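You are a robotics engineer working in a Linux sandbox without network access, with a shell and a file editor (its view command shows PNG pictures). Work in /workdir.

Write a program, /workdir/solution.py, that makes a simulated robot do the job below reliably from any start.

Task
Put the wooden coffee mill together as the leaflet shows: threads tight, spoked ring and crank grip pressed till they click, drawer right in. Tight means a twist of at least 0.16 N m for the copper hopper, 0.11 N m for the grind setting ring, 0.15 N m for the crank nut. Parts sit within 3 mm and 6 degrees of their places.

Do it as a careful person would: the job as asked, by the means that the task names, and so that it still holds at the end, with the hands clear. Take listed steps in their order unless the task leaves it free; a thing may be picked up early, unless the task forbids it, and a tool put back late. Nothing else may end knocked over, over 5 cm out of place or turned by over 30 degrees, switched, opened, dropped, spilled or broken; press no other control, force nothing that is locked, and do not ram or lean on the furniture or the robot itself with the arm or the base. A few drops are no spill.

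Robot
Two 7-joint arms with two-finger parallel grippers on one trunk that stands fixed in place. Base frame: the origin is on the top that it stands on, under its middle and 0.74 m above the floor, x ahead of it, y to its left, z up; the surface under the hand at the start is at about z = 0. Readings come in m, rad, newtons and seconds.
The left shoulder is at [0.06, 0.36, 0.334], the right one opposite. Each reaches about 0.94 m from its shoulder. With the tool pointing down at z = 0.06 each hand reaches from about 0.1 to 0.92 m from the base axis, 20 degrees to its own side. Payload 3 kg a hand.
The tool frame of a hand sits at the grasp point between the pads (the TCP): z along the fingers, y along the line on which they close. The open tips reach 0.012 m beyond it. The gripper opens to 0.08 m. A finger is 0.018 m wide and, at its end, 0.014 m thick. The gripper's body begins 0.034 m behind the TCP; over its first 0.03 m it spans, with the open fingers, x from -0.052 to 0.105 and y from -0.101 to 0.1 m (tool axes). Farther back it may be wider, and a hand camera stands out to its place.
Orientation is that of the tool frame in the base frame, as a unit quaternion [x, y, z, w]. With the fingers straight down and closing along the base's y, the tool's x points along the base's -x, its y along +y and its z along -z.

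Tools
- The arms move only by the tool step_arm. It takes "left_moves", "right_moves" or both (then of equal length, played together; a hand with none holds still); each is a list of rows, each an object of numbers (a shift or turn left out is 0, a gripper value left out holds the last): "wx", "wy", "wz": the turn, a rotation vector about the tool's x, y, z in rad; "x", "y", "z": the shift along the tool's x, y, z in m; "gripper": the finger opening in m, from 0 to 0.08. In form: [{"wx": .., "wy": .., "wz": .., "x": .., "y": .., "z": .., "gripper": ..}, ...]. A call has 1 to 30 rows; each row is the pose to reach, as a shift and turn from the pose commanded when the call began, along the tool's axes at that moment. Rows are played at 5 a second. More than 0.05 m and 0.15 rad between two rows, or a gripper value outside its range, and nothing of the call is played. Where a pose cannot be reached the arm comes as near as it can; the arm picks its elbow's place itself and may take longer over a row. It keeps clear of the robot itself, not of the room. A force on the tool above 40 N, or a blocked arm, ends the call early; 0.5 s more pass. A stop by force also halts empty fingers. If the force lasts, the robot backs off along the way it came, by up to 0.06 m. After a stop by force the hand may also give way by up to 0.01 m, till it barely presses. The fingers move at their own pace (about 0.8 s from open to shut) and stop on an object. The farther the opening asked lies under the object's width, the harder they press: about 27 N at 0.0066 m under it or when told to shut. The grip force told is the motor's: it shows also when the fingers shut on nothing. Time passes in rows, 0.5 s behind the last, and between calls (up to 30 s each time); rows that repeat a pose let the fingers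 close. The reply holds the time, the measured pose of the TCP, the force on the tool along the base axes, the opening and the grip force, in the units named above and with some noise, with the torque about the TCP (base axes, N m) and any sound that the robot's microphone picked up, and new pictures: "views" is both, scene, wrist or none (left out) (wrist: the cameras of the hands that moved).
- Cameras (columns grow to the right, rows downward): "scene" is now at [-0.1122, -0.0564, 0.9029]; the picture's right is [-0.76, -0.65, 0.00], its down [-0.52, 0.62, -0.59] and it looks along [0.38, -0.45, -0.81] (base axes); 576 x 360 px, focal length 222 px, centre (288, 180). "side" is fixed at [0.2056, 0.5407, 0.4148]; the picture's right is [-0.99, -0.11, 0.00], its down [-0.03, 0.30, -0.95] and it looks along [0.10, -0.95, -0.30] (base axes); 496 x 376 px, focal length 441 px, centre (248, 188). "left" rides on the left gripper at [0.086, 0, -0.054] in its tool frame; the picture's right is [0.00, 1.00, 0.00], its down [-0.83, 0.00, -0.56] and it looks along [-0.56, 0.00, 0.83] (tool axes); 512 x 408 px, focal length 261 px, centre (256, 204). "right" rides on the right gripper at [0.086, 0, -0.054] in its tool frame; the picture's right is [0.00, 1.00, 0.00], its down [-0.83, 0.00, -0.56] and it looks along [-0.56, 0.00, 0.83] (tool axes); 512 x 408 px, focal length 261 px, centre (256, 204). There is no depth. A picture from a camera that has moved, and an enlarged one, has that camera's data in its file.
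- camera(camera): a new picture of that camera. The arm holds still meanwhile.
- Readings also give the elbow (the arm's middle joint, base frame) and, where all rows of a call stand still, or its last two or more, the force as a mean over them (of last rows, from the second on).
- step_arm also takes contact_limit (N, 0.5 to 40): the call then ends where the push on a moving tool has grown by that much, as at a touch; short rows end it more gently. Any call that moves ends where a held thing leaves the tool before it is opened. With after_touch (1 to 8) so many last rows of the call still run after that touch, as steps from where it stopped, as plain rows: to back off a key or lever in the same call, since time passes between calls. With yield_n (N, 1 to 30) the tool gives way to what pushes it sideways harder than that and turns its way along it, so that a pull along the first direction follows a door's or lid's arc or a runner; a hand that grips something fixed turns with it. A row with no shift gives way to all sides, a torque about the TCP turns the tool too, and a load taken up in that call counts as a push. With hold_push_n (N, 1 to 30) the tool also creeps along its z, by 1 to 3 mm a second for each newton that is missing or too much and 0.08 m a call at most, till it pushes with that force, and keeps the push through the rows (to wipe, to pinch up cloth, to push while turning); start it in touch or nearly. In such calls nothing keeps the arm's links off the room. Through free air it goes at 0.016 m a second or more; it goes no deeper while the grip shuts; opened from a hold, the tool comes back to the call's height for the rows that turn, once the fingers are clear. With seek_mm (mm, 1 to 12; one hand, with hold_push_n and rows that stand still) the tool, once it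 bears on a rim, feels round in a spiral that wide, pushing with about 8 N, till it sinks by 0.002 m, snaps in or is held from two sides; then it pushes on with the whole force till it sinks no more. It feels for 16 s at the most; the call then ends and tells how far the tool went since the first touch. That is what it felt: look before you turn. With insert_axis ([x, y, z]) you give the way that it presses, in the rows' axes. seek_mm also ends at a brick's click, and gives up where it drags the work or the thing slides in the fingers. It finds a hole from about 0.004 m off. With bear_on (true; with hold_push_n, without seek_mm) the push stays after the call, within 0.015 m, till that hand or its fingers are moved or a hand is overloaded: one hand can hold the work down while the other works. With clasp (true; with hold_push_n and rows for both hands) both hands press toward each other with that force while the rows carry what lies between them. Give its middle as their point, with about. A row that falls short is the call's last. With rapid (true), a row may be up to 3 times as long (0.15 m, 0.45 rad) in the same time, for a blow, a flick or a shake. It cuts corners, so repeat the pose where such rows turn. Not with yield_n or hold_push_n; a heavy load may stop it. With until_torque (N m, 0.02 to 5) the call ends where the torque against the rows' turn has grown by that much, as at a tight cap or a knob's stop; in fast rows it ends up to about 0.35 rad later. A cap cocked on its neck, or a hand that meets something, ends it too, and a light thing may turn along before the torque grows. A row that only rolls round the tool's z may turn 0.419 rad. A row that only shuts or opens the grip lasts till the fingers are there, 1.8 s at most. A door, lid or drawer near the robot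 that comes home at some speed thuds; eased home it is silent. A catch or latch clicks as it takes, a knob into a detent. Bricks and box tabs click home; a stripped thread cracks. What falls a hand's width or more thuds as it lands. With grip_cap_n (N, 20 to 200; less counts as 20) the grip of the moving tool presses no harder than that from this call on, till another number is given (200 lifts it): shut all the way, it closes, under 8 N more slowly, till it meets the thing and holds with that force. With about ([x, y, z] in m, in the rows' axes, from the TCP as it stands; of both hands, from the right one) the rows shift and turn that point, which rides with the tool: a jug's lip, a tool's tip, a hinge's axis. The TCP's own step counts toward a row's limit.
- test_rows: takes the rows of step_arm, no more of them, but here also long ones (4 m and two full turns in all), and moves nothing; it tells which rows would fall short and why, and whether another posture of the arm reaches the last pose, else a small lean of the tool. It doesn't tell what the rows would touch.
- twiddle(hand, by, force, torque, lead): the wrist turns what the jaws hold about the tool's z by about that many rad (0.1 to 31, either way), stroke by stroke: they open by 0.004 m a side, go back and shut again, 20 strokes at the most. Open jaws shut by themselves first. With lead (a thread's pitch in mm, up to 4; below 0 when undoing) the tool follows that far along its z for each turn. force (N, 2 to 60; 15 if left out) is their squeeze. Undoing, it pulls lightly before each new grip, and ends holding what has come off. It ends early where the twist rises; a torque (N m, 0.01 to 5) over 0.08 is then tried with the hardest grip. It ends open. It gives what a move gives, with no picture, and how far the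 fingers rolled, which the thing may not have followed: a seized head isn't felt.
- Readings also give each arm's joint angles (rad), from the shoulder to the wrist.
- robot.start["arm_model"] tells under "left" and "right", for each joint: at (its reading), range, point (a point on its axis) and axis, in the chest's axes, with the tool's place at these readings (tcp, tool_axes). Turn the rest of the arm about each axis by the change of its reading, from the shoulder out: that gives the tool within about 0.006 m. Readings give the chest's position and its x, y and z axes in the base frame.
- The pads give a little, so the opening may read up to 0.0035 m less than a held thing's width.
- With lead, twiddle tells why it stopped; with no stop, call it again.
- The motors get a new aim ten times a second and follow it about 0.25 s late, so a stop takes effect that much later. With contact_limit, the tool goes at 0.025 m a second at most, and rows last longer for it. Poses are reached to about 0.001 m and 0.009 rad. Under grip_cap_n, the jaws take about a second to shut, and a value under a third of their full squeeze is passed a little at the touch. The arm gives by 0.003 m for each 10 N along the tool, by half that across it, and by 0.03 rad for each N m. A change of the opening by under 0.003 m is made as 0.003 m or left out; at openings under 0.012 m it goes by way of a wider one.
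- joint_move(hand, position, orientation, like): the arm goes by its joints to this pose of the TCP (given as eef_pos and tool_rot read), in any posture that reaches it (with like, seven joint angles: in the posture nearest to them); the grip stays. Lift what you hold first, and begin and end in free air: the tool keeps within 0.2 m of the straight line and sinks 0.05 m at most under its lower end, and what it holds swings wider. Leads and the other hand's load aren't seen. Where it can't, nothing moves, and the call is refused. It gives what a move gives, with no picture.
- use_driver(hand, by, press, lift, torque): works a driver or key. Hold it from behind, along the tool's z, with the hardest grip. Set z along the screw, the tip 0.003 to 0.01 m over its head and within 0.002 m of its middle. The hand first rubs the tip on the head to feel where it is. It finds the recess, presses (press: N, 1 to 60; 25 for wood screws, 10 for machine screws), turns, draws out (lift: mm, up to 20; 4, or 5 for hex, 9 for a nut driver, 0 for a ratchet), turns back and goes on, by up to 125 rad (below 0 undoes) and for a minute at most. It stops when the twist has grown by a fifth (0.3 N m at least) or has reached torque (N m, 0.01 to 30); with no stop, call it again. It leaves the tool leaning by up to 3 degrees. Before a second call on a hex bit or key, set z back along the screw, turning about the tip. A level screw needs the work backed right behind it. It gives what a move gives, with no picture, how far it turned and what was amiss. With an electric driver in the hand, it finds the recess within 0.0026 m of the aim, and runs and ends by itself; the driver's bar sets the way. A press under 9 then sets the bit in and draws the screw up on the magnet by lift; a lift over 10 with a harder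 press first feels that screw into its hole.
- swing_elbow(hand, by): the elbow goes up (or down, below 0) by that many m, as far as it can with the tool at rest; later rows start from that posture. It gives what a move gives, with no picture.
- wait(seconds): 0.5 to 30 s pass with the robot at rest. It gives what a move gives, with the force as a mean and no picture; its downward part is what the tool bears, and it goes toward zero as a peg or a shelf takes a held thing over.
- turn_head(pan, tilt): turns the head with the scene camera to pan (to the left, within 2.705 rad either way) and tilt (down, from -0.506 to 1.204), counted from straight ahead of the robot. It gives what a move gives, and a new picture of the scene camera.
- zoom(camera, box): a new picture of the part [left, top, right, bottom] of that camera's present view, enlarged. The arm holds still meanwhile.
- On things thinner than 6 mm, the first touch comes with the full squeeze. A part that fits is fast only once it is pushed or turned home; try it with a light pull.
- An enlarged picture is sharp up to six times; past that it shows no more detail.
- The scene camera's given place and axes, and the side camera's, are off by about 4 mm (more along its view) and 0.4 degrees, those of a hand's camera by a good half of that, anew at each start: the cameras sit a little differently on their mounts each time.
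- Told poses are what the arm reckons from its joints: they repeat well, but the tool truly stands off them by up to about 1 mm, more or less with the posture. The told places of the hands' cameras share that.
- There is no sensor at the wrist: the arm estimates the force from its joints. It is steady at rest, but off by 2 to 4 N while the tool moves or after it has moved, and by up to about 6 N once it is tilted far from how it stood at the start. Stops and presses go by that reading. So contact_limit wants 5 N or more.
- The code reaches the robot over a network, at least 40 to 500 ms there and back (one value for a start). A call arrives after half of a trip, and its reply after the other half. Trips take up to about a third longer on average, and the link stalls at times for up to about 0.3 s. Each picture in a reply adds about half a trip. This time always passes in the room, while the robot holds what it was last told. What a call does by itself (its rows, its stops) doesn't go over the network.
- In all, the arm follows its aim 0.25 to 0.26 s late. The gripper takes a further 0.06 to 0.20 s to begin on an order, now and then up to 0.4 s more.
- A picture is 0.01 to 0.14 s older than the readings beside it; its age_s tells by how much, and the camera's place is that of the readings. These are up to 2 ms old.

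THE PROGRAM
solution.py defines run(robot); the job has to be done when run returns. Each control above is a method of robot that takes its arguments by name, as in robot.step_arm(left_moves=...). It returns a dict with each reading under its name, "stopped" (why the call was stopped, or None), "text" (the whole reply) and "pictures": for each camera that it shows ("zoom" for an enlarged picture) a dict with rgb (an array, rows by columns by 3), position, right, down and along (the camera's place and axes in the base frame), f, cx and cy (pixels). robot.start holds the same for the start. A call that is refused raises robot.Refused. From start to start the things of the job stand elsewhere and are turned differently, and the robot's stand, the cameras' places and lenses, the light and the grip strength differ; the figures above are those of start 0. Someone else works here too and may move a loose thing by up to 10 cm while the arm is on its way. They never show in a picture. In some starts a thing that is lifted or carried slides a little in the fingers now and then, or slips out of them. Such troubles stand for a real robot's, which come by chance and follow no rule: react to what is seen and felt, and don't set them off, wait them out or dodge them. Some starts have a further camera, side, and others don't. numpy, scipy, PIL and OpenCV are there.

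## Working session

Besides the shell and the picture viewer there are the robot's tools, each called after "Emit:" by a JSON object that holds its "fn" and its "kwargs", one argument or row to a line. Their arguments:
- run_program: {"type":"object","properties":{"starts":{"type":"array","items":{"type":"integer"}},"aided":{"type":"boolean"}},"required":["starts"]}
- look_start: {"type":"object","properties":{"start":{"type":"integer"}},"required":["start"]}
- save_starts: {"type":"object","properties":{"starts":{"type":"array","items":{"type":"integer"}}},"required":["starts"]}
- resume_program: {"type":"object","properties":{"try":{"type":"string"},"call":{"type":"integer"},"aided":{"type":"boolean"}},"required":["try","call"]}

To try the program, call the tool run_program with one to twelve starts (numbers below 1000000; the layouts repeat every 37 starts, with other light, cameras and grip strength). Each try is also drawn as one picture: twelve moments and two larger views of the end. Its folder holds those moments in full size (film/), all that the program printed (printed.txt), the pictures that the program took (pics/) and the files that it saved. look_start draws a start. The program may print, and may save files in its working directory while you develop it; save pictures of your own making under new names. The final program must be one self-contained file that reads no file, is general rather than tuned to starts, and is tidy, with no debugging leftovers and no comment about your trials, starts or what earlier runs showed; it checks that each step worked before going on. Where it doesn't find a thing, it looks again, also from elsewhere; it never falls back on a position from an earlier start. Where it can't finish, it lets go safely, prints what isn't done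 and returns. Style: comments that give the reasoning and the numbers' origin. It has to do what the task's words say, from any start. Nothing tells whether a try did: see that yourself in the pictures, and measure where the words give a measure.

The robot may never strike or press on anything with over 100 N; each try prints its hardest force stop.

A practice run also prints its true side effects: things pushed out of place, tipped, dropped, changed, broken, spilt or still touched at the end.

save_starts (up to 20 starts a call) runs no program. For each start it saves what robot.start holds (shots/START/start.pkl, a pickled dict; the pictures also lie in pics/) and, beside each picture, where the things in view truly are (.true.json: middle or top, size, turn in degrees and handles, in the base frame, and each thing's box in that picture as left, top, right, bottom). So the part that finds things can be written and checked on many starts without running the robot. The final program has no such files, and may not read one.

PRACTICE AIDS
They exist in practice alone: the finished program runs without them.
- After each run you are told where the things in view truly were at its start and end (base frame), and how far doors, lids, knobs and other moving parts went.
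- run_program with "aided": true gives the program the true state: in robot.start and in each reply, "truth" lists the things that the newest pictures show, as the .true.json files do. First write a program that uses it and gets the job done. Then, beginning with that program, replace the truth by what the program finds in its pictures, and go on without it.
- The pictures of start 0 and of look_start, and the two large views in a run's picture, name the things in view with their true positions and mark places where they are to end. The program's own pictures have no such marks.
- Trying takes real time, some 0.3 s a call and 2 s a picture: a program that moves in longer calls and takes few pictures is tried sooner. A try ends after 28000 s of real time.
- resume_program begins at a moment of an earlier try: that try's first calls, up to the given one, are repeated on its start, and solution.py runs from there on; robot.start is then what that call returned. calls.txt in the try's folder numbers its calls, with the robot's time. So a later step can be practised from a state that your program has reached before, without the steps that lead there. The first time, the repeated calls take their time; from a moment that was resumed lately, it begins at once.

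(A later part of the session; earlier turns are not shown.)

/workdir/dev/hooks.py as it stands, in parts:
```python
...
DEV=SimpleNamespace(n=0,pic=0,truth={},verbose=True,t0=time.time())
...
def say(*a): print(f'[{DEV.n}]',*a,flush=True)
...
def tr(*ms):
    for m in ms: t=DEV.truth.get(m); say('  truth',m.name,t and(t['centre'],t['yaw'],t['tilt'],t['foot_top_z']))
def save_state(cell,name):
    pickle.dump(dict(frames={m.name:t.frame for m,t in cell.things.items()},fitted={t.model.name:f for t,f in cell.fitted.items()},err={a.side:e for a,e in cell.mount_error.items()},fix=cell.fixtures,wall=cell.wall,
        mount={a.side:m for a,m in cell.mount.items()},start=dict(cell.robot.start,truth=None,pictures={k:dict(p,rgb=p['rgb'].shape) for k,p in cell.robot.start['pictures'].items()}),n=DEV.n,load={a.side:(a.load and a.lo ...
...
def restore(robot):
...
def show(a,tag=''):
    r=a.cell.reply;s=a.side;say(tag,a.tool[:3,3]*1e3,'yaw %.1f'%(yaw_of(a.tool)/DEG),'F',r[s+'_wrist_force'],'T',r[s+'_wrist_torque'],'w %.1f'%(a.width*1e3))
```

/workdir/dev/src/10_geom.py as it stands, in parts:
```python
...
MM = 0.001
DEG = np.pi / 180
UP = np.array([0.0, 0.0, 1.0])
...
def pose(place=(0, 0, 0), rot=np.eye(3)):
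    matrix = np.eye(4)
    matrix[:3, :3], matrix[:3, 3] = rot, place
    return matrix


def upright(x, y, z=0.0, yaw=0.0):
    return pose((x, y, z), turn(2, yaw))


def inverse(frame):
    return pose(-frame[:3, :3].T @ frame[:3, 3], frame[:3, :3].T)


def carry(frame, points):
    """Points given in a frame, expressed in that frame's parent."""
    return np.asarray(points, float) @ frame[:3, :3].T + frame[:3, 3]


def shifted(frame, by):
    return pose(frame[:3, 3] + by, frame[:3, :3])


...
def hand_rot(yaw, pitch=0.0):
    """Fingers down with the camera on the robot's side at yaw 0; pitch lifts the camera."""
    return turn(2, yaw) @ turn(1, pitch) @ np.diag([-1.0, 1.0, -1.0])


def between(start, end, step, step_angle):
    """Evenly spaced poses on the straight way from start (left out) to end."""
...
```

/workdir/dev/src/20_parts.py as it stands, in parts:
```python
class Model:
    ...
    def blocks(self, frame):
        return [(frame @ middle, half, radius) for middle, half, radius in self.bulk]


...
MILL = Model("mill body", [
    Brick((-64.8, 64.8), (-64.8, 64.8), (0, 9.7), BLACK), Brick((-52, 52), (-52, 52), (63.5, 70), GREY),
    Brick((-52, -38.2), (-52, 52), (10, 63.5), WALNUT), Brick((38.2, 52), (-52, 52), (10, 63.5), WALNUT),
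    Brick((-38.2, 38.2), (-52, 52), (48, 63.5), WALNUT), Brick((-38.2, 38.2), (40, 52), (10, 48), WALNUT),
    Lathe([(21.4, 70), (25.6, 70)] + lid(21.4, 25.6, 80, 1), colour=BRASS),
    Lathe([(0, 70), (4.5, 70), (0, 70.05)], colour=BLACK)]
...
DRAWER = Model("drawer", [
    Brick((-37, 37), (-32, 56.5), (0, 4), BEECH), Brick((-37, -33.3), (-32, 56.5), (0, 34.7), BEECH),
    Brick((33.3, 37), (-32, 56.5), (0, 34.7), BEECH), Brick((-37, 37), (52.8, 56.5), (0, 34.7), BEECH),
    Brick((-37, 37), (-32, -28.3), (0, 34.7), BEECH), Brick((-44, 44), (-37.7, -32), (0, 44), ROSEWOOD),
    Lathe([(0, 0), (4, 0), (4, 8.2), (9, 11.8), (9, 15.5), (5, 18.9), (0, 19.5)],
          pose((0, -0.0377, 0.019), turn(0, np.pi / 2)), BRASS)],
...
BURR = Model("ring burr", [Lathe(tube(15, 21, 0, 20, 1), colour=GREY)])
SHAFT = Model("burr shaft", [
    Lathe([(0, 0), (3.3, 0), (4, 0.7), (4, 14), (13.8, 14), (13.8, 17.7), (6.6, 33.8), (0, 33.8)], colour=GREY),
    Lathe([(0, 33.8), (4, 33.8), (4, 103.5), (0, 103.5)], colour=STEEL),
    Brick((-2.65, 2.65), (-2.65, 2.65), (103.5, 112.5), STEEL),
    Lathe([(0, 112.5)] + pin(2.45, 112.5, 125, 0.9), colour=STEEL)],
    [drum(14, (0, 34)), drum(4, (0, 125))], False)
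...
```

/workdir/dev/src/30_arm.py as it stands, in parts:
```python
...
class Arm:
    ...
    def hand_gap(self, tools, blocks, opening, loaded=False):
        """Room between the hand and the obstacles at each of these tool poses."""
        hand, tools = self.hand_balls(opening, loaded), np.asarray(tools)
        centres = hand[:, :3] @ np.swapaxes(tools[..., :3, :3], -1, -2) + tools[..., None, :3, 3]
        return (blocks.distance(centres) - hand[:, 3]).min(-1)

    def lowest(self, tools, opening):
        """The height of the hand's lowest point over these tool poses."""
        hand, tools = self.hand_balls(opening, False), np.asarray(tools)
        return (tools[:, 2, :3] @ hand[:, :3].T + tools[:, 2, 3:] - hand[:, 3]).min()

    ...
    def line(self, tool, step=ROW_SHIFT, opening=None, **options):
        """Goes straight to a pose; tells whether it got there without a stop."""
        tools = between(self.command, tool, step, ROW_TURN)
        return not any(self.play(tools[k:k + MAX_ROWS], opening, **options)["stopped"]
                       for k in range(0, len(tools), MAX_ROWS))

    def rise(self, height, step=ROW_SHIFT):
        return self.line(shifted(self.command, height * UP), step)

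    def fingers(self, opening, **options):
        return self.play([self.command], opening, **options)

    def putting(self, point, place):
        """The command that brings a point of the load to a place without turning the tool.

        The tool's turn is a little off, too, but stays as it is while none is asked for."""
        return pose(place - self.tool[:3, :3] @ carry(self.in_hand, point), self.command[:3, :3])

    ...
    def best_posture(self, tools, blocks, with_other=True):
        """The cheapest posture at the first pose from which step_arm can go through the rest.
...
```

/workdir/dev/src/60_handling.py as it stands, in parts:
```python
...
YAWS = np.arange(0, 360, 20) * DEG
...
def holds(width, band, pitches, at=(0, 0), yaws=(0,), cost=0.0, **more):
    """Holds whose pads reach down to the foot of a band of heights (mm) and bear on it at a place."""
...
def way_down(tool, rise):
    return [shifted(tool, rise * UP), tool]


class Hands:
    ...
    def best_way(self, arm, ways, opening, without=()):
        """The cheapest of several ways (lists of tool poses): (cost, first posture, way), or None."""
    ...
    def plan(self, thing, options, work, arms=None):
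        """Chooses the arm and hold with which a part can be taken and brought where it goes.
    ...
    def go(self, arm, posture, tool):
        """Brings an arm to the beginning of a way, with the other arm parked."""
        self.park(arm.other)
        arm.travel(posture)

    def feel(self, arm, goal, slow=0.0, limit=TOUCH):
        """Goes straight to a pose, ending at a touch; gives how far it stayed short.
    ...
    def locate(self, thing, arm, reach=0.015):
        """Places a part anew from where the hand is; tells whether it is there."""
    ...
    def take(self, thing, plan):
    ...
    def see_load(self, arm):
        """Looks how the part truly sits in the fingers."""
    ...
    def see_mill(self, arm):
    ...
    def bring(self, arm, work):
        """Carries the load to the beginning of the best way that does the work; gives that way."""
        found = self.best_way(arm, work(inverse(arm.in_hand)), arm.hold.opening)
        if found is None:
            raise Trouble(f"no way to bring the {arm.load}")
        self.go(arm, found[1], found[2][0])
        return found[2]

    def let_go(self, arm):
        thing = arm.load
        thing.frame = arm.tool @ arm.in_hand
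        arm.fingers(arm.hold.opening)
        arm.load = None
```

```bash
cd /workdir && cat dev/src/60_handling.py dev/hooks.py dev/x4.py dev/build.sh dev/mkstate.py dev/lib.py
```

```text
# --------------------------------------------------------------------------------------
# Taking parts and setting them down.
# --------------------------------------------------------------------------------------
PAD = np.array([(x, 0, z) for x in np.linspace(-9, 9, 7) for z in np.linspace(-8, 12, 11)]) * MM
YAWS = np.arange(0, 360, 20) * DEG
HAND_GAP = 2.5 * MM         # least room between the hand and a thing beside it
LIFT = 0.08                 # from this height above its grasp the camera has a part in the middle
TOUCH = 7.0                 # N; the force reading is off by up to 4 N on the move


class Hold:
    """One way to grasp a part: the tool's pose in the part's frame, and the width there."""

    def __init__(self, tool, width, cost=0.0, spare=7 * MM):
        self.tool, self.width, self.cost = tool, width, cost
        self.opening = min(width + 2 * spare, OPEN)


def holds(width, band, pitches, at=(0, 0), yaws=(0,), cost=0.0, **more):
    """Holds whose pads reach down to the foot of a band of heights (mm) and bear on it at a place."""
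    found = []
    for yaw, (rank, pitch) in itertools.product(yaws, enumerate(pitches)):
        rot = hand_rot(yaw * DEG, pitch * DEG)
        pad = PAD @ rot.T
        height = band[0] * MM - pad[:, 2].min()
        bearing = pad[pad[:, 2] + height <= band[1] * MM].mean(0)
        place = np.r_[np.array(at) * MM - bearing[:2], height]
        found.append(Hold(pose(place, rot), width * MM, cost + 0.4 * rank, **more))
    return found


def way_down(tool, rise):
    return [shifted(tool, rise * UP), tool]


class Hands:
    def __init__(self, cell):
        self.cell = cell

    # ---- planning ----
    def best_way(self, arm, ways, opening, without=()):
        """The cheapest of several ways (lists of tool poses): (cost, first posture, way), or None."""
        beside, everything = self.cell.blocks(without, table=False), self.cell.blocks()
        found = []
        for way in ways:
            tools = way[:1] + [tool for a, b in zip(way, way[1:]) for tool in between(a, b, 0.012, 0.2)]
            gap = arm.hand_gap(tools, beside, opening).min()
            if gap > HAND_GAP and arm.lowest(tools, opening) > 0:
                posture = arm.best_posture(way, everything, with_other=False)
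                if posture:
                    found.append((posture[0] + 100 * max(0.012 - gap, 0), posture[1], way))
        return min(found, key=lambda option: option[0], default=None)

    def grasp_ways(self, thing, hold):
        spins = YAWS if thing.model.round or thing.model is SHAFT else [0]
        return [way_down(thing.frame @ upright(0, 0, 0, spin) @ hold.tool, LIFT) for spin in spins]

    def plan(self, thing, options, work, arms=None):
        """Chooses the arm and hold with which a part can be taken and brought where it goes.

        work(hold, grasp) gives the ways that would do the job with the tool at that grasp."""
        best = None
        for hold, arm in itertools.product(sorted(options, key=lambda h: h.cost), arms or self.cell.arms[::-1]):
            if best and best.cost < hold.cost + 2.0:
                break
            take = self.best_way(arm, self.grasp_ways(thing, hold), hold.opening, [thing])
            if take and (best is None or hold.cost + take[0] < best.cost):
                in_hand = inverse(take[2][-1]) @ thing.frame
                bring = self.best_way(arm, work(inverse(in_hand)), hold.opening, [thing])
                if bring and (best is None or hold.cost + take[0] + bring[0] < best.cost):
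                    best = SimpleNamespace(cost=hold.cost + take[0] + bring[0], arm=arm, hold=hold,
                                           in_hand=in_hand, posture=take[1], way=take[2], work=work)
        return best

    # ---- moving ----
    def park(self, arm):
        """Puts a hand high up and to its own side, where it is out of the other's way."""
        side = 0.40 if arm is self.cell.left else max(-0.55, self.cell.wall + 0.17)
        tools = [pose((x, side, z), hand_rot(0)) for x, z in ((0.36, 0.45), (0.42, 0.40))]
        if norm(arm.tool[:3, 3] - [tool[:3, 3] for tool in tools]).min() > 0.02:
            arm.travel(self.best_way(arm, [[tool] for tool in tools], OPEN)[1])

    def go(self, arm, posture, tool):
        """Brings an arm to the beginning of a way, with the other arm parked."""
        self.park(arm.other)
        arm.travel(posture)

    def feel(self, arm, goal, slow=0.0, limit=TOUCH):
        """Goes straight to a pose, ending at a touch; gives how far it stayed short.

        A stop comes a quarter of a second late, so the last stretch is done in short rows."""
        start = arm.command
        far = norm(goal[:3, 3] - start[:3, 3])
        tools = []
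        if far > slow + 2 * MM:
            start = pose(goal[:3, 3] + (start - goal)[:3, 3] * slow / far, goal[:3, :3])
            tools = between(arm.command, start, 0.01, 0.05)
        tools += between(start, goal, 1.5 * MM, 0.05)
        for k in range(0, len(tools), MAX_ROWS):
            if arm.play(tools[k:k + MAX_ROWS], contact_limit=limit)["stopped"]:
                break
        return norm(goal[:3, 3] - arm.tool[:3, 3])

    # ---- taking ----
    def locate(self, thing, arm, reach=0.015):
        """Places a part anew from where the hand is; tells whether it is there."""
        cell = self.cell
        picture = cell.look(arm, thing.middle, thing.model.size + 2 * reach)
        group = [thing, cell.things[HOLDER]] if thing.model is SHAFT else [thing]
        cell.screen(picture, group, arm)
        turns = 0 if thing.model.round and tilt_of(thing.frame) < 0.3 else 12 * DEG
        change, share = cell.search(picture, [(t.model, t.frame) for t in group], reach, turns)
        if share > GOOD_FIT:
            for member in group:
                member.frame = change @ member.frame
        return share > GOOD_FIT

    def take(self, thing, plan):
        arm, hold = plan.arm, plan.hold
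        arm.fingers(hold.opening)
        self.go(arm, plan.posture, plan.way[0])
        if not self.locate(thing, arm):
            raise Trouble(f"the {thing} is not where it was")
        grasp = thing.frame @ inverse(plan.in_hand)
        arm.line(shifted(grasp, max(thing.model.high[2] + 0.03 - grasp[2, 3], 0.04) * UP))
        if self.feel(arm, grasp) > 2 * MM:
            raise Trouble(f"the hand met something on its way to the {thing}")
        arm.fingers(0)
        if not -4 * MM < arm.width - hold.width < 2 * MM:
            raise Trouble(f"the fingers did not close on the {thing}")
        arm.load, arm.in_hand, arm.hold = thing, inverse(arm.tool) @ thing.frame, hold
        # The fingers push the part to their middle.
        arm.in_hand[1, 3] = plan.in_hand[1, 3]
        arm.rise(LIFT, 0.015)

    def see_load(self, arm):
        """Looks how the part truly sits in the fingers."""
        cell, model = self.cell, arm.load.model
        picture = cell.look(arm, carry(arm.tool @ arm.in_hand, model.middle), model.size + 0.012)
        cell.screen(picture, [arm.load], arm)
        picture.screens = picture.fingers
        frame = picture.tool @ arm.in_hand
        shift, _ = best_shift(picture, [(model, frame)], picture.tool[:3, :1].T, 4 * MM, 0.5 * MM)
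        change, share = fit([picture], [(model, shifted(frame, shift))], picture.tool,
                            [2 * MM, 0.4 * MM, 0.7 * MM, 0.5 * DEG, 2 * DEG, 0.5 * DEG], 1.2 * MM)
        if share < GOOD_FIT:
            raise Trouble(f"the {arm.load} does not sit in the fingers as it was taken")
        arm.in_hand = inverse(picture.tool) @ change @ shifted(frame, shift)

    def see_mill(self, arm):
        cell = self.cell
        picture = cell.look(arm, carry(cell.mill.frame, (0, 0, 0.08)), 0.18)
        cell.screen(picture, cell.fitted, arm)
        change, share = cell.search(picture, cell.assembly(), 0.006, 3 * DEG)
        if share < GOOD_FIT:
            raise Trouble("the mill is not where it was")
        cell.set_mill(change @ cell.mill.frame)

    def bring(self, arm, work):
        """Carries the load to the beginning of the best way that does the work; gives that way."""
        found = self.best_way(arm, work(inverse(arm.in_hand)), arm.hold.opening)
        if found is None:
            raise Trouble(f"no way to bring the {arm.load}")
        self.go(arm, found[1], found[2][0])
        return found[2]

    def let_go(self, arm):
        thing = arm.load
        thing.frame = arm.tool @ arm.in_hand
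        arm.fingers(arm.hold.opening)
        arm.load = None


# ======================= development hooks (not part of the final program) =======================
import pickle,time,traceback,os
np.set_printoptions(precision=2,suppress=True,linewidth=170)
SHORT={'wooden coffee mill':MILL,'grounds drawer':DRAWER,'ring burr':BURR,'burr shaft':SHAFT,'bronze bush':BUSH,'crank spacer':SPACER,'mill crank':CRANK,'copper hopper':HOPPER,'spoked bearing ring':SPOKED,'grind setting ring':SETTING,'crank nut':NUT,'crank grip':GRIP,'shaft holder':HOLDER,'leaflet':'leaflet'}
DEV=SimpleNamespace(n=0,pic=0,truth={},verbose=True,t0=time.time())
def true_frame(m,t):
    f=upright(*t['centre'],t['yaw']*DEG)
    return f@pose(-m.middle*np.array([not m.round,not m.round,1]))
def note_truth(r):
    for t in r.get('truth') or []:
        m=SHORT.get(t['name'])
        if m is None or (m=='leaflet' and t['centre'][1]>0.05): continue
        DEV.truth[m]=t
def say(*a): print(f'[{DEV.n}]',*a,flush=True)
def extra_text(r):
    keep=[l for l in r['text'].split('\n') if l and not l.startswith(('stops so far','left joints allow','right joints allow','t:','left_','right_','chest','head pan','truth','picture','Picture'))]
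    return ' / '.join(keep).replace('the force on the tool changed by as much as was asked; the commanded pose now lies on the row\'s line, as far along as the tool got','touch')[:420]
_call=Cell.call
def call(self,name,**kw):
    try: r=_call(self,name,**kw)
    except self.robot.Refused as e:
        say('REFUSED',name,e); raise
    DEV.n+=1; note_truth(r)
    side=kw.get('hand') or('left' if 'left_moves' in kw else 'right')
    opts={k:v for k,v in kw.items() if not k.endswith('_moves') and k not in('hand','position','orientation','like')}
    if name in('zoom','camera'): return r
    x=extra_text(r)
    if x or r['stopped'] or(DEV.verbose and opts):
        say(name,side[0],opts,np.array(r[side+'_eef_pos'])*1e3,'F',r[side+'_wrist_force'],'T',r[side+'_wrist_torque'],'w %.1f'%(r[side+'_width']*1e3),'|',x)
    return r
Cell.call=call
def overlay(P,items,tag):
    im=P.rgb[:,:,::-1].copy()
    for model,frame in items:
        own,n=P.outline(model,frame)
        for u in P.project(carry(frame,own)): cv2.circle(im,(int((u[0]-.5)*16),int((u[1]-.5)*16)),12,(255,255,0),-1,cv2.LINE_AA,4)
    im=np.ascontiguousarray(im[::-1,::-1] if P.tool is not None else im); cv2.putText(im,tag,(4,400),0,.5,(0,255,255),1,cv2.LINE_AA)
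    DEV.pic+=1; cv2.imwrite(f'fit{DEV.pic:03d}_c{DEV.n}.jpg',im)
    pickle.dump(dict(rgb=P.rgb,f=P.focal,cx=P.centre[0],cy=P.centre[1],camera=P.camera,tool=P.tool,items=[(m.name,f) for m,f in items],fingers=[f for _,f in P.fingers]),open(f'fit{DEV.pic:03d}.pkl','wb'))
_fit=fit
def fit(pictures,items,axes,spread,*a,**k):
    change,share=_fit(pictures,items,axes,spread,*a,**k)
    overlay(pictures[0],[(m,change@f) for m,f in items],f'{items[0][0].name} {share:.2f}')
    f=change@items[0][1]
    say(f'  fit{DEV.pic:03d}',items[0][0].name,len(items),'at',f[:3,3]*1e3,'yaw %.1f tilt %.1f share %.2f'%(yaw_of(f)/DEG,tilt_of(f)/DEG,share))
    return change,share
_cal=Cell.calibrate
def calibrate(self,arm):
    _cal(self,arm); e=self.mount_error[arm]; say('calibrated',arm.side,e[:3,3]*1e3,rotvec_of(e[:3,:3])*1e3,'mill',self.mill.frame[:3,3]*1e3,yaw_of(self.mill.frame)/DEG)
Cell.calibrate=calibrate
_see=Hands.see_load
def see_load(self,arm,*a,**k):
    b=arm.in_hand; r=_see(self,arm,*a,**k); d=arm.in_hand@inverse(b); say('  in hand moved',d[:3,3]*1e3,rotvec_of(d[:3,:3])/DEG,'origin',arm.in_hand[:3,3]*1e3); return r
Hands.see_load=see_load
_plan=Hands.plan
def plan(self,thing,*a,**k):
    t=time.time();p=_plan(self,thing,*a,**k)
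    say('plan',thing,p and(p.arm.side,'cost %.1f pitch %.0f'%(p.cost,np.arcsin(p.way[-1][2,0])/DEG)),'%.1fs'%(time.time()-t)); return p
Hands.plan=plan
def from_truth(cell,line):
    note_truth(cell.robot.start); I=np.eye(4); L=line; cell.wall=L-.71
    for m,t in DEV.truth.items():
        if m!='leaflet': cell.things[m].frame=true_frame(m,t)
    b=[box_block(I,(-1,1.5),(-2,L-.71),(-1,2)),box_block(I,(.15,.8),(L+.03,L+.9),(0,.075)),box_block(I,(.4,.8),(L+.2,L+.9),(0,.16)),round_block(I,.055,(0,.2)),box_block(I,(-.2,.02),(-.05,.05),(0,1))]
    for y in(-.36,.36): b+=[round_block(pose((.06,y,0)),.075,(0,.27)),box_block(pose((.06,y,0)),(-.16,.05),(-.095,.095),(0,.1))]
    t=DEV.truth['leaflet']
    for f in(upright(.624,L+.268,0,-np.pi/2),upright(*t['centre'][:2],0,t['yaw']*DEG)):
        b.append(box_block(f@pose((0,-.0965,0),turn(0,-.52)),(-.21,.21),(0,.2),(-.02,.31)))
    cell.fixtures=b
def tr(*ms):
    for m in ms: t=DEV.truth.get(m); say('  truth',m.name,t and(t['centre'],t['yaw'],t['tilt'],t['foot_top_z']))
def save_state(cell,name):
    pickle.dump(dict(frames={m.name:t.frame for m,t in cell.things.items()},fitted={t.model.name:f for t,f in cell.fitted.items()},err={a.side:e for a,e in cell.mount_error.items()},fix=cell.fixtures,wall=cell.wall,
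        mount={a.side:m for a,m in cell.mount.items()},start=dict(cell.robot.start,truth=None,pictures={k:dict(p,rgb=p['rgb'].shape) for k,p in cell.robot.start['pictures'].items()}),n=DEV.n,load={a.side:(a.load and a.load.model.name,a.in_hand,a.hold and (a.hold.tool,a.hold.width)) for a in cell.arms}),open(name+'.state','wb')); say('saved',name)
class Resumed:
    def __init__(s,robot,start): s.r=robot; s.start=dict(start,**{k:v for k,v in robot.start.items() if k not in('pictures','arm_model')})
    def __getattr__(s,n): return getattr(s.r,n)
def restore(robot):
    import base64,zlib
    st,start=pickle.loads(zlib.decompress(base64.b64decode(STATE)))
    for p in start['pictures'].values(): p['rgb']=np.zeros(p['rgb'],np.uint8)
    c=Cell(Resumed(robot,start)); by={m.name:t for m,t in c.things.items()}
    for n,f in st['frames'].items(): by[n].frame=f
    c.fitted={by[n]:f for n,f in st['fitted'].items()}; c.fixtures=st['fix']; c.wall=st['wall']; DEV.n=st['n']
    for k,v in st.get('more',{}).items(): setattr(c,k,v)
    for a in c.arms:
        c.mount[a]=st['mount'][a.side]
        if a.side in st['err']: c.mount_error[a]=st['err'][a.side]
        n,a.in_hand,h=st['load'][a.side]
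        if n: a.load=by[n]; a.hold=Hold(*h)
    note_truth(robot.start)
    return c
def show(a,tag=''):
    r=a.cell.reply;s=a.side;say(tag,a.tool[:3,3]*1e3,'yaw %.1f'%(yaw_of(a.tool)/DEG),'F',r[s+'_wrist_force'],'T',r[s+'_wrist_torque'],'w %.1f'%(a.width*1e3))
def run(robot):
    c=restore(robot); h=Hands(c); T=c.things
    try:
        th=T[DRAWER]; seat=pose((0,-.020,.010))
        opts=holds(74,(12,34),(0,15,30),at=(0,-20),yaws=(-90,))+holds(74,(12,34),(0,-15,-30),at=(0,-20),yaws=(90,))
        def work(G):
            m=c.mill.frame
            return [[m@pose((0,-.120,.09))@G,m@pose((0,-.120,.011))@G,m@pose((0,-.060,.011))@G]]
        p=h.plan(th,opts,work); h.take(th,p); a=p.arm; way=h.bring(a,work)
        a.line(shifted(way[1],.004*UP)); h.see_load(a); h.see_mill(a); tr(DRAWER)
        way=work(inverse(a.in_hand))[0]; a.line(way[1]); tip=(0,.0565,0)
        a.line(a.putting(tip,carry(c.mill.frame,(0,-.058,.011)))); show(a)
        say('short',h.feel(a,a.putting(tip,carry(c.mill.frame,(0,-.044,.011))),.012))
        say('short',h.feel(a,a.putting(tip,carry(c.mill.frame,(0,-.003,.011)))))
        h.let_go(a); a.rise(.08); h.locate(th,a); tr(DRAWER,MILL)
        a.fingers(0)
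        ways=[[c.mill.frame@pose(q,hand_rot(y*DEG,pt*DEG)) for q in((0,-.15,.11),(0,-.15,.033),(0,-.084,.033))] for y,pt in((90,-20),(-90,20),(90,0))]
        cost,q,way=h.best_way(a,ways,0,[th]); h.go(a,q,way[0]); a.line(way[1]); say('short',h.feel(a,way[2],.012))
        a.line(shifted(way[1],.06*UP)); th.frame=c.mill.frame@seat; h.locate(th,a); tr(DRAWER,MILL); c.fitted[th]=seat
        save_state(c,'drawer')
        for m,z,opts,rise in((BURR,70,holds(42,(11,19),(0,20,-20,35,-35)),.025),(SHAFT,56,holds(8,(84,104),(0,20,-20)),.05)):
            th=T[m]; seat=pose((0,0,z*MM))
            work=lambda G:[way_down(c.mill.frame@seat@upright(0,0,0,y)@G,rise) for y in(YAWS if m.round else np.arange(4)*np.pi/2)]
            p=h.plan(th,opts,work); h.take(th,p); a=p.arm; G=inverse(a.in_hand); way=h.bring(a,work); spin=inverse(c.mill.frame@seat)@way[-1]@inverse(G)
            h.see_load(a); h.see_mill(a); tr(m)
            goal=c.mill.frame@seat@spin@inverse(a.in_hand); a.line(shifted(goal,(rise-.005)*UP)); say('short',h.feel(a,a.putting((0,0,0),carry(c.mill.frame,(0,0,z*MM-.003))),.022))
            h.let_go(a); a.rise(.07); th.frame=c.mill.frame@seat; c.fitted[th]=seat; h.locate(th,a) if m.round else h.see_mill(a); tr(m,MILL)
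            save_state(c,m.name.replace(' ','_'))
    except Exception: traceback.print_exc(file=__import__('sys').stdout)
    print('.'*1500)
#!/bin/sh
# build.sh            -> final program;  build.sh FILE... -> development build with hooks and the given files
cd /workdir
if [ $# -eq 0 ]; then cat dev/src/*.py > solution.py; else cat dev/src/*.py dev/hooks.py "$@" > solution.py; fi
python3 -m py_compile solution.py && rm -rf __pycache__
# mkstate.py RUN NAME -> dev/state.py
import sys,glob,pickle,zlib,base64
d=glob.glob(f'/workdir/runs/{sys.argv[1]}*')[0]; st=pickle.load(open(f'{d}/{sys.argv[2]}.state','rb'))
s=int(d.split('start')[1].split('_')[0]); start=st.pop('start',None)
if start is None:
    start=pickle.load(open(f'/workdir/shots/{s}/start.pkl','rb'))
    for p in start['pictures'].values(): p['rgb']=p['rgb'].shape
open('/workdir/dev/state.py','w').write('STATE=%r\n'%base64.b64encode(zlib.compress(pickle.dumps((st,start)))))
print(d,'call',st['n'])
import os
os.environ['OMP_NUM_THREADS']='1'
import pickle,glob,sys,json,time
sys.path.insert(0,'/workdir/dev')
from tile import tile
for f in sorted(glob.glob('/workdir/dev/src/*.py')): exec(compile(open(f).read(),f,'exec'))
np.set_printoptions(precision=3,suppress=True,linewidth=170)
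def campose(p):
    R=np.c_[p['right'],p['down'],p['along']];u,_,v=np.linalg.svd(R);return pose(p['position'],u@v)
def draw(P,items,scale=1,rot=True):
    im=cv2.resize(P.rgb[:,:,::-1],None,fx=scale,fy=scale,interpolation=cv2.INTER_CUBIC)
    for model,frame in items:
        own,n=P.outline(model,frame);uv=P.project(carry(frame,own))
        for u in uv: cv2.circle(im,(int((u[0]*scale-.5)*16),int((u[1]*scale-.5)*16)),13,(255,255,0),-1,cv2.LINE_AA,4)
    return im[::-1,::-1] if rot else im
MODELS=dict(mill=MILL,drawer=DRAWER,burr=BURR,shaft=SHAFT,holder=HOLDER,hopper=HOPPER,spoked=SPOKED,bush=BUSH,setting=SETTING,spacer=SPACER,crank=CRANK,nut=NUT,grip=GRIP)
def true_frame(n,t):
    m=MODELS[n];f=upright(*t['centre'],t['yaw']*DEG)
    return f@pose(-m.middle*np.array([not m.round,not m.round,1]))
```

View /workdir/dev/leaf.png

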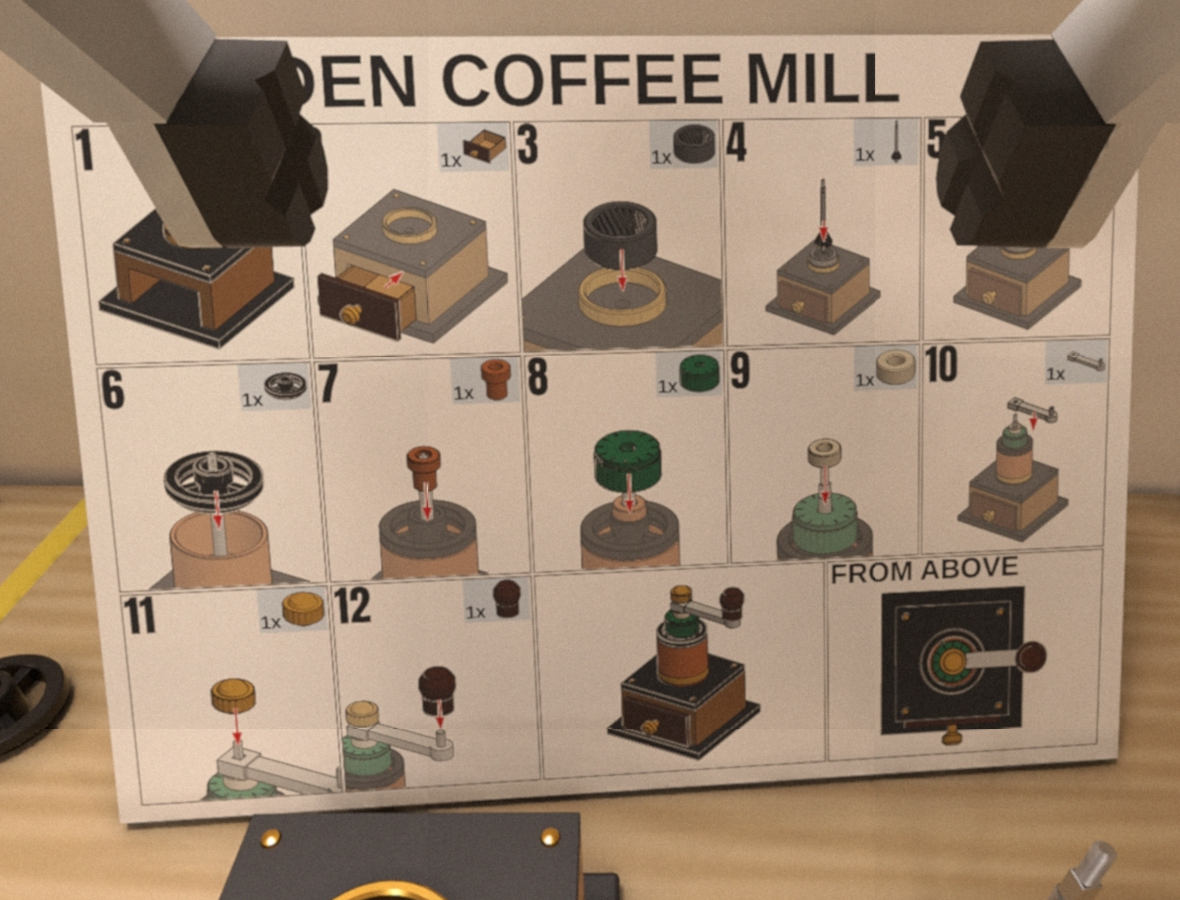

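View /workdir/dev/lay0.png

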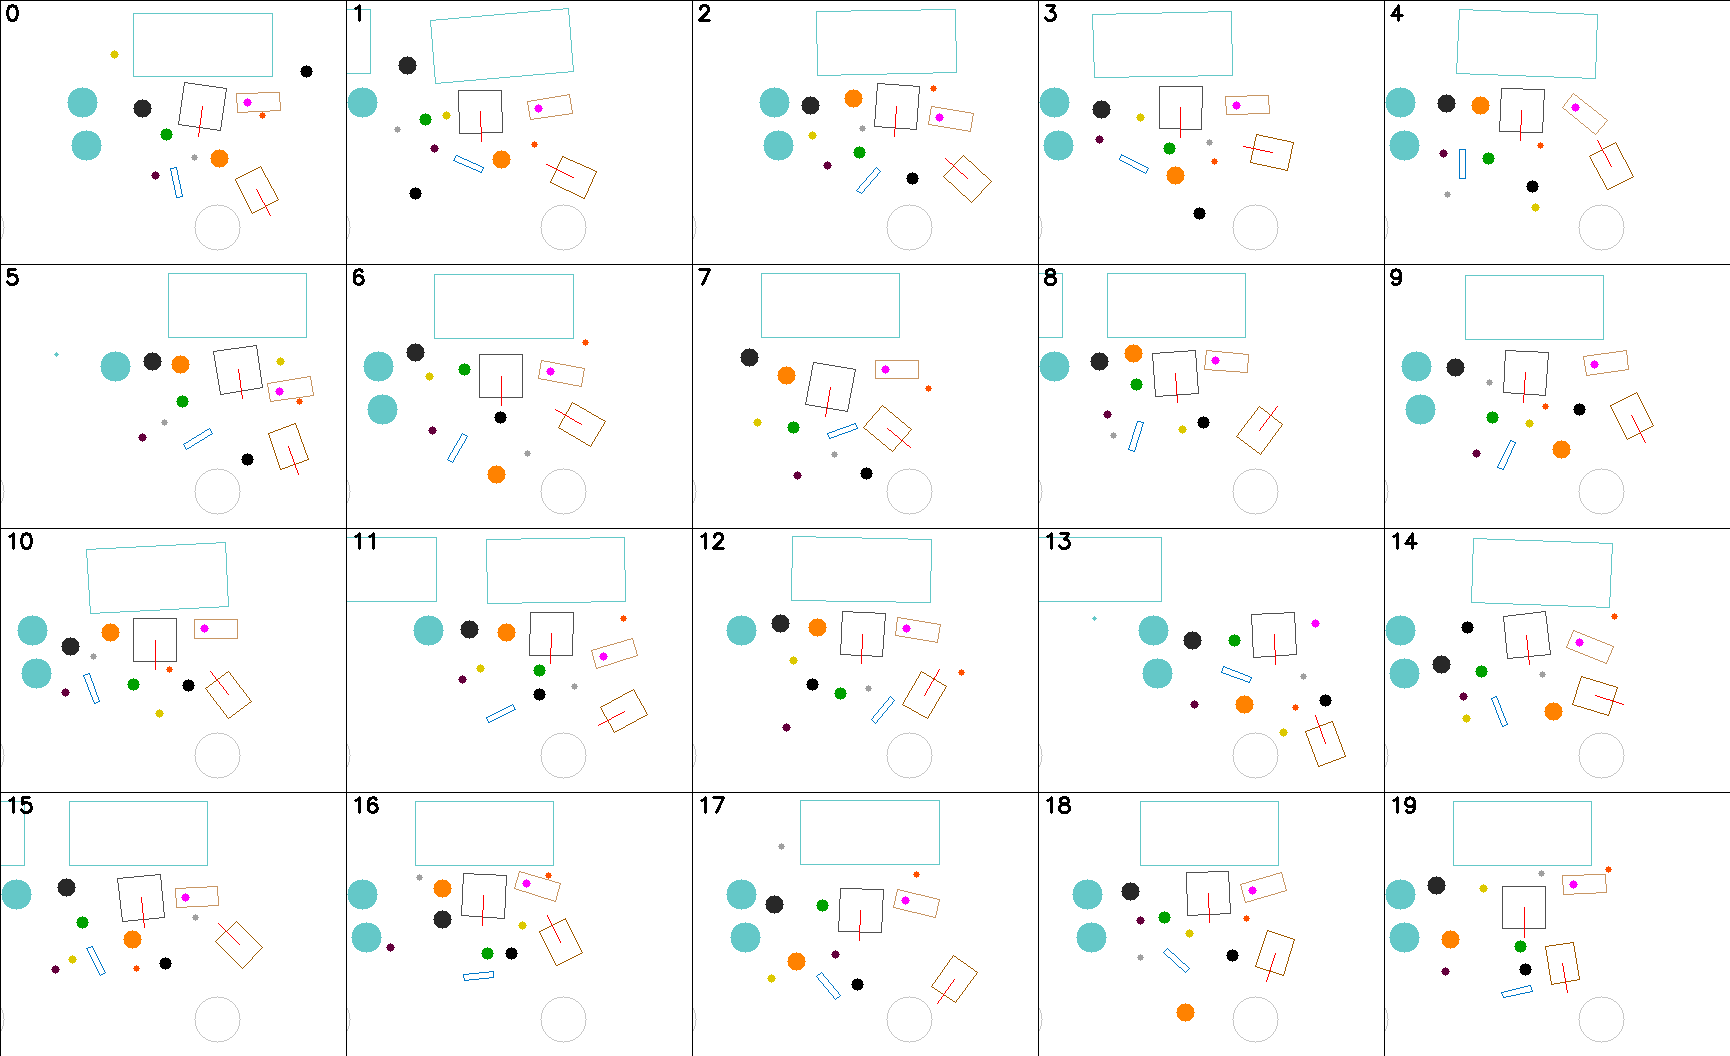

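```bash
cd /workdir && cat dev/truth.py dev/layouts.py dev/tile.py; cat runs/012_start2/printed.txt | cut -c1-220; ls runs/012_start2 runs/012_start2/*/ shots/2 shots/2/pics; cat runs/012_start2/calls.txt | cut -c1-150
```

```text
import json,numpy as np
short={'wooden coffee mill':'mill','grounds drawer':'drawer','ring burr':'burr','burr shaft':'shaft','bronze bush':'bush','crank spacer':'spacer','mill crank':'crank','copper hopper':'hopper','spoked bearing ring':'spoked','grind setting ring':'setting','crank nut':'nut','crank grip':'grip','shaft holder':'holder','leaflet':'leaflet'}
def load(s):
    th=json.load(open(f'/workdir/shots/{s}/pics/000_scene.true.json'))['things']
    D={}
    for t in th:
        n=short.get(t['name'],t['name'])
        if n=='leaflet' and t['centre'][1]>0.05: n='leaflet2'
        D[n]=t
    return D
import sys; sys.path.insert(0,'/workdir/dev')
from truth import *
import cv2
S=330
def px(p): return (int((0.3-p[1])*S),int((0.75-p[0])*S))
tiles=[]
col={'mill':(80,80,80),'drawer':(0,90,160),'burr':(0,0,0),'shaft':(255,0,255),'bush':(0,80,255),'spacer':(160,160,160),'crank':(200,120,0),'hopper':(0,130,255),'spoked':(40,40,40),'setting':(0,160,0),'nut':(0,200,220),'grip':(60,0,100),'holder':(100,150,200)}
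for s in range(37):
    D=load(s); im=np.full((int(0.8*S),int(1.05*S),3),255,np.uint8)
    for n,t in D.items():
        c=np.array(t['centre'][:2]); a=np.radians(t['yaw']); R=np.array([[np.cos(a),-np.sin(a)],[np.sin(a),np.cos(a)]]); h=np.array(t['size'][:2])/2
        k=col.get(n,(200,200,100))
        if n in('mill','drawer','crank','holder','leaflet','leaflet2'):
            P=np.array([px(c+R@(h*q)) for q in [(1,1),(1,-1),(-1,-1),(-1,1)]]); cv2.polylines(im,[P],True,k,1)
            if n in('mill','drawer'): cv2.line(im,px(c),px(c+R@[0,-0.09]),(0,0,255),1)
        else: cv2.circle(im,px(c),int(h[0]*S),k,-1)
    for y in(-.36,.36): cv2.circle(im,px((0.06,y)),int(0.07*S),(200,200,200),1)
    cv2.putText(im,str(s),(5,20),0,0.7,(0,0,0),2); cv2.rectangle(im,(0,0),im.shape[1::-1],(0,0,0))
    tiles.append(im)
while len(tiles)%5: tiles.append(tiles[0]*0)
rows=[np.hstack(tiles[i:i+5]) for i in range(0,len(tiles),5)]
cv2.imwrite('/workdir/dev/lay0.png',np.vstack(rows[:4]));cv2.imwrite('/workdir/dev/lay1.png',np.vstack(rows[4:]))
for s in range(37):
    D=load(s); d=D['drawer']['centre']; print(s,'drawer r',round(np.hypot(d[0]-.06,d[1]+.36),3),'left r',round(np.hypot(d[0]-.06,d[1]-.36),3),'mesh y',D.get('mesh filter',{'centre':[0,None]})['centre'][1],'min y',min(t['centre'][1] for t in D.values()), [ (n,round(np.hypot(t['centre'][0]-.06,t['centre'][1]+.36),2)) for n,t in D.items() if np.hypot(t['centre'][0]-.06,t['centre'][1]+.36)<0.27 and n!='drawer'])
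import sys,cv2,numpy as np,pickle,os
def tile(ims,cols=3,names=None,out='/workdir/dev/o.png',size=None):
    if size: ims=[cv2.resize(i,size,interpolation=cv2.INTER_AREA) for i in ims]
    H=max(i.shape[0] for i in ims);W=max(i.shape[1] for i in ims)
    rows=(len(ims)+cols-1)//cols; o=np.zeros((rows*H,cols*W,3),np.uint8)
    for k,i in enumerate(ims):
        i=np.ascontiguousarray(i).copy()
        if names: cv2.putText(i,str(names[k]),(4,16),0,0.55,(0,255,255),1,cv2.LINE_AA)
        o[k//cols*H:k//cols*H+i.shape[0],k%cols*W:k%cols*W+i.shape[1]]=i
    cv2.imwrite(out,o)
if __name__=='__main__':
    a=sys.argv[1:]; cols=int(a.pop(0)); rot=False; size=None
    if a[0]=='r': rot=True; a.pop(0)
    if a[0].startswith('s='): size=tuple(map(int,a.pop(0)[2:].split('x')))
    ims=[pickle.load(open(f,'rb'))['rgb'][:,:,::-1] if f.endswith('pkl') else cv2.imread(f) for f in a]
    if rot: ims=[i[::-1,::-1] for i in ims]
    tile(ims,cols,[os.path.basename(f)[:-4] for f in a],size=size)
[15] plan drawer ('right', 'cost 6.3 pitch 15') 0.4s
[22]   fit001 drawer 1 at [ 206.76 -534.17   -0.  ] yaw 136.9 tilt 0.0 share 0.78
[24] step_arm r {'contact_limit': 7.0} [ 220.  -519.3   26.3] F [0.6, -1.2, 0.8] T [0.05, 0.08, 0.03] w 80.1 | 
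[28] REFUSED joint_move it found no way there; nothing moved
[33]   fit002 drawer 1 at [ 307.87 -313.68   15.35] yaw -93.2 tilt 0.2 share 0.87
[33]   in hand moved [0.54 0.64 0.03] [-0.12 -0.12 -0.48] origin [13.03  0.6  30.78]
[34]   fit003 mill body 1 at [ 426.34 -319.72   -1.  ] yaw -93.4 tilt 0.0 share 0.93
[34]   truth drawer ([0.308, -0.315, 0.037], -93.0, 0, [0.015, 0.06])
[36]  [ 292.  -311.7   36.1] yaw -3.3 F [0.0, -1.2, -3.6] T [-0.01, -0.16, -0.07] w 73.9
[37] step_arm r {'contact_limit': 7.0} [ 305.8 -312.9   35.7] F [0.4, -1.2, -3.4] T [-0.11, 0.0, 0.0] w 73.9 | 
[37] short 0.0010617080494231307
[38] step_arm r {'contact_limit': 7.0} [ 346.9 -315.5   36.2] F [-1.2, -0.8, -0.6] T [-0.26, -0.21, -0.1] w 73.9 | 
[38] short 0.0009721008600358861
[41]   fit004 drawer 1 at [ 366.27 -316.3     9.35] yaw -93.3 tilt 0.2 share 0.86
[41]   truth drawer ([0.367, -0.317, 0.032], -93.0, 0, [0.01, 0.054])
[41]   truth mill body ([0.427, -0.321, 0.04], -94.0, 0, [0.0, 0.08])
Traceback (most recent call last):
  File "solution.py", line 1331, in run
    cost,q,way=h.best_way(a,ways,0,[th]); h.go(a,q,way[0]); a.line(way[1]); say('short',h.feel(a,way[2],.012))
    ^^^^^^^^^^
TypeError: cannot unpack non-iterable NoneType object
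............................................................................................................................................................................................................................
runs/012_start2:
calls.txt
film
film.png
fit001.pkl
fit001_c22.jpg
fit002.pkl
fit002_c33.jpg
fit003.pkl
fit003_c34.jpg
fit004.pkl
fit004_c41.jpg
pics
printed.txt
solution.py

runs/012_start2/film/:
00_0s.png
01_6s.png
02_17s.png
03_25s.png
04_37s.png
05_42s.png
06_54s.png
07_61s.png
08_73s.png
09_78s.png
10_91s.png
11_91s.png

runs/012_start2/pics/:
023_zoom.json
023_zoom.png
032_zoom.json
032_zoom.png
047_zoom.json
047_zoom.png
048_zoom.json
048_zoom.png
057_zoom.json
057_zoom.png

shots/2:
pics
start.pkl

shots/2/pics:
000_left.json
000_left.png
000_left.true.json
000_right.json
000_right.png
000_right.true.json
000_scene.json
000_scene.png
000_scene.true.json
000_side.json
000_side.png
000_side.true.json
1 2.8 s joint_move
2 6.0 s joint_move
3 6.1 s zoom
4 11.8 s joint_move
5 12.0 s zoom
6 17.4 s joint_move
7 17.6 s zoom
8 24.9 s joint_move
9 27.3 s joint_move
10 30.2 s joint_move
11 30.3 s zoom
12 36.8 s joint_move
13 37.0 s zoom
14 42.2 s joint_move
15 42.4 s zoom
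16 43.8 s step_arm
17 46.1 s joint_move
18 48.5 s joint_move
19 52.0 s joint_move
20 54.0 s joint_move
21 55.9 s joint_move
22 56.0 s zoom
23 58.0 s step_arm
24 60.8 s step_arm
25 62.4 s step_arm
26 64.2 s step_arm
27 67.2 s joint_move
28 69.4 s joint_move
29 71.7 s joint_move
30 73.3 s joint_move
31 75.3 s joint_move
32 76.4 s step_arm
33 76.5 s zoom
34 77.0 s zoom
35 78.4 s step_arm
36 79.3 s step_arm
37 81.7 s step_arm
38 84.2 s step_arm
39 85.3 s step_arm
40 87.6 s step_arm
41 87.8 s zoom
42 90.7 s step_arm
```

```bash
cd /workdir && cat > dev/off.py <<'E'
# offline harness: a Cell from a saved state or from a start's truth, without a robot
from lib import *
exec(compile(open('/workdir/dev/hooks.py').read(),'hooks','exec'))
class Dummy:
    class Refused(Exception): pass
    def __init__(s,start): s.start=start
def from_state():
    exec(open('/workdir/dev/state.py').read(),globals())
    return restore(Dummy({}))
E
cat > dev/t.py <<'E'
from off import *
c=from_state(); h=Hands(c); th=c.things[DRAWER]; th.frame=c.mill.frame@pose((0,-.06,.01))
for a in c.arms:
  for y,pt in((90,-20),(-90,20),(90,0),(-90,0),(0,0),(180,0),(90,20),(-90,-20),(90,-40),(-90,40)):
    way=[c.mill.frame@pose(q,hand_rot(y*DEG,pt*DEG)) for q in((0,-.15,.11),(0,-.15,.033),(0,-.084,.033))]
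    tools=way[:1]+[t for p,q in zip(way,way[1:]) for t in between(p,q,.012,.2)]
    r=a.best_posture(way,c.blocks(),False)
    print(a.side,y,pt,'gap %.4f low %.4f'%(a.hand_gap(tools,c.blocks([th],False),0).min(),a.lowest(tools,0)),r and round(r[0],2))
E
cd dev && python3 t.py
```

```text
left 90 -20 gap 0.0137 low 0.0198 None
left -90 20 gap 0.0167 low 0.0198 None
left 90 0 gap -0.0000 low 0.0206 1.1
left -90 0 gap -0.0010 low 0.0206 1.55
left 0 0 gap -0.0140 low 0.0206 1.17
left 180 0 gap -0.0140 low 0.0206 2.05
left 90 20 gap -0.0160 low 0.0198 1.27
left -90 -20 gap -0.0210 low 0.0198 1.82
left 90 -40 gap 0.0133 low 0.0028 None
left -90 40 gap 0.0178 low 0.0197 None
right 90 -20 gap 0.0137 low 0.0198 None
right -90 20 gap 0.0167 low 0.0198 None
right 90 0 gap -0.0000 low 0.0206 None
right -90 0 gap -0.0010 low 0.0206 None
right 0 0 gap -0.0140 low 0.0206 None
right 180 0 gap -0.0140 low 0.0206 None
right 90 20 gap -0.0160 low 0.0198 3.11
right -90 -20 gap -0.0210 low 0.0198 3.21
right 90 -40 gap 0.0133 low 0.0028 None
right -90 40 gap 0.0178 low 0.0197 None
```

```bash
cd /workdir && cat > dev/x4.py <<'E'
def run(robot):
    c=restore(robot); h=Hands(c); T=c.things
    try:
        th=T[DRAWER]; seat=pose((0,-.020,.010)); DEV.n=42
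        th.frame=c.mill.frame@pose((0,-.0595,.01))
        ways=[[c.mill.frame@pose(q,hand_rot(y*DEG,pt*DEG)) for q in((0,-.138,.11),(0,-.138,.038),(0,-.084,.038))] for y,pt in((90,-20),(-90,20),(90,-10),(-90,10),(90,0),(-90,0))]
        f=[(h.best_way(a,ways,0,[th]),a) for a in c.arms]; (cost,q,way),a=min((x for x in f if x[0]),key=lambda x:x[0][0]); say(a.side,cost)
        a.fingers(0)
        h.go(a,q,way[0]); h.feel(a,way[1]); say('short',h.feel(a,way[2],.012)); show(a)
        a.line(shifted(way[1],.06*UP)); th.frame=c.mill.frame@seat; h.locate(th,a); tr(DRAWER,MILL); c.fitted[th]=seat
        save_state(c,'drawer')
        for m,z,opts,rise in((BURR,70,holds(42,(11,19),(0,20,-20,35,-35)),.025),(SHAFT,56,holds(8,(84,104),(0,20,-20)),.05)):
            th=T[m]; seat=pose((0,0,z*MM))
            work=lambda G:[way_down(c.mill.frame@seat@upright(0,0,0,y)@G,rise) for y in(YAWS if m.round else np.arange(4)*np.pi/2)]
            p=h.plan(th,opts,work); h.take(th,p); a=p.arm; G=inverse(a.in_hand); way=h.bring(a,work); spin=inverse(c.mill.frame@seat)@way[-1]@inverse(G)
            h.see_load(a); h.see_mill(a); tr(m)
            goal=c.mill.frame@seat@spin@inverse(a.in_hand); a.line(shifted(goal,(rise-.005)*UP)); say('short',h.feel(a,a.putting((0,0,0),carry(c.mill.frame,(0,0,z*MM-.003))),.022))
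            h.let_go(a); a.rise(.07); th.frame=c.mill.frame@seat; c.fitted[th]=seat; h.locate(th,a) if m.round else h.see_mill(a); tr(m,MILL)
            save_state(c,m.name.replace(' ','_'))
    except Exception: traceback.print_exc(file=__import__('sys').stdout)
    print('.'*1500)
E
dev/build.sh dev/state.py dev/x4.py
cat > dev/p.sh <<'E'
#!/bin/sh
# prints the last run's log (or that of run $1)
d=$(ls -d /workdir/runs/$1* | tail -1); echo $d; grep -v '^\.\.\.\.' $d/printed.txt | cut -c1-${2:-260}
E
chmod +x dev/p.sh
```

```text
(no output)
```

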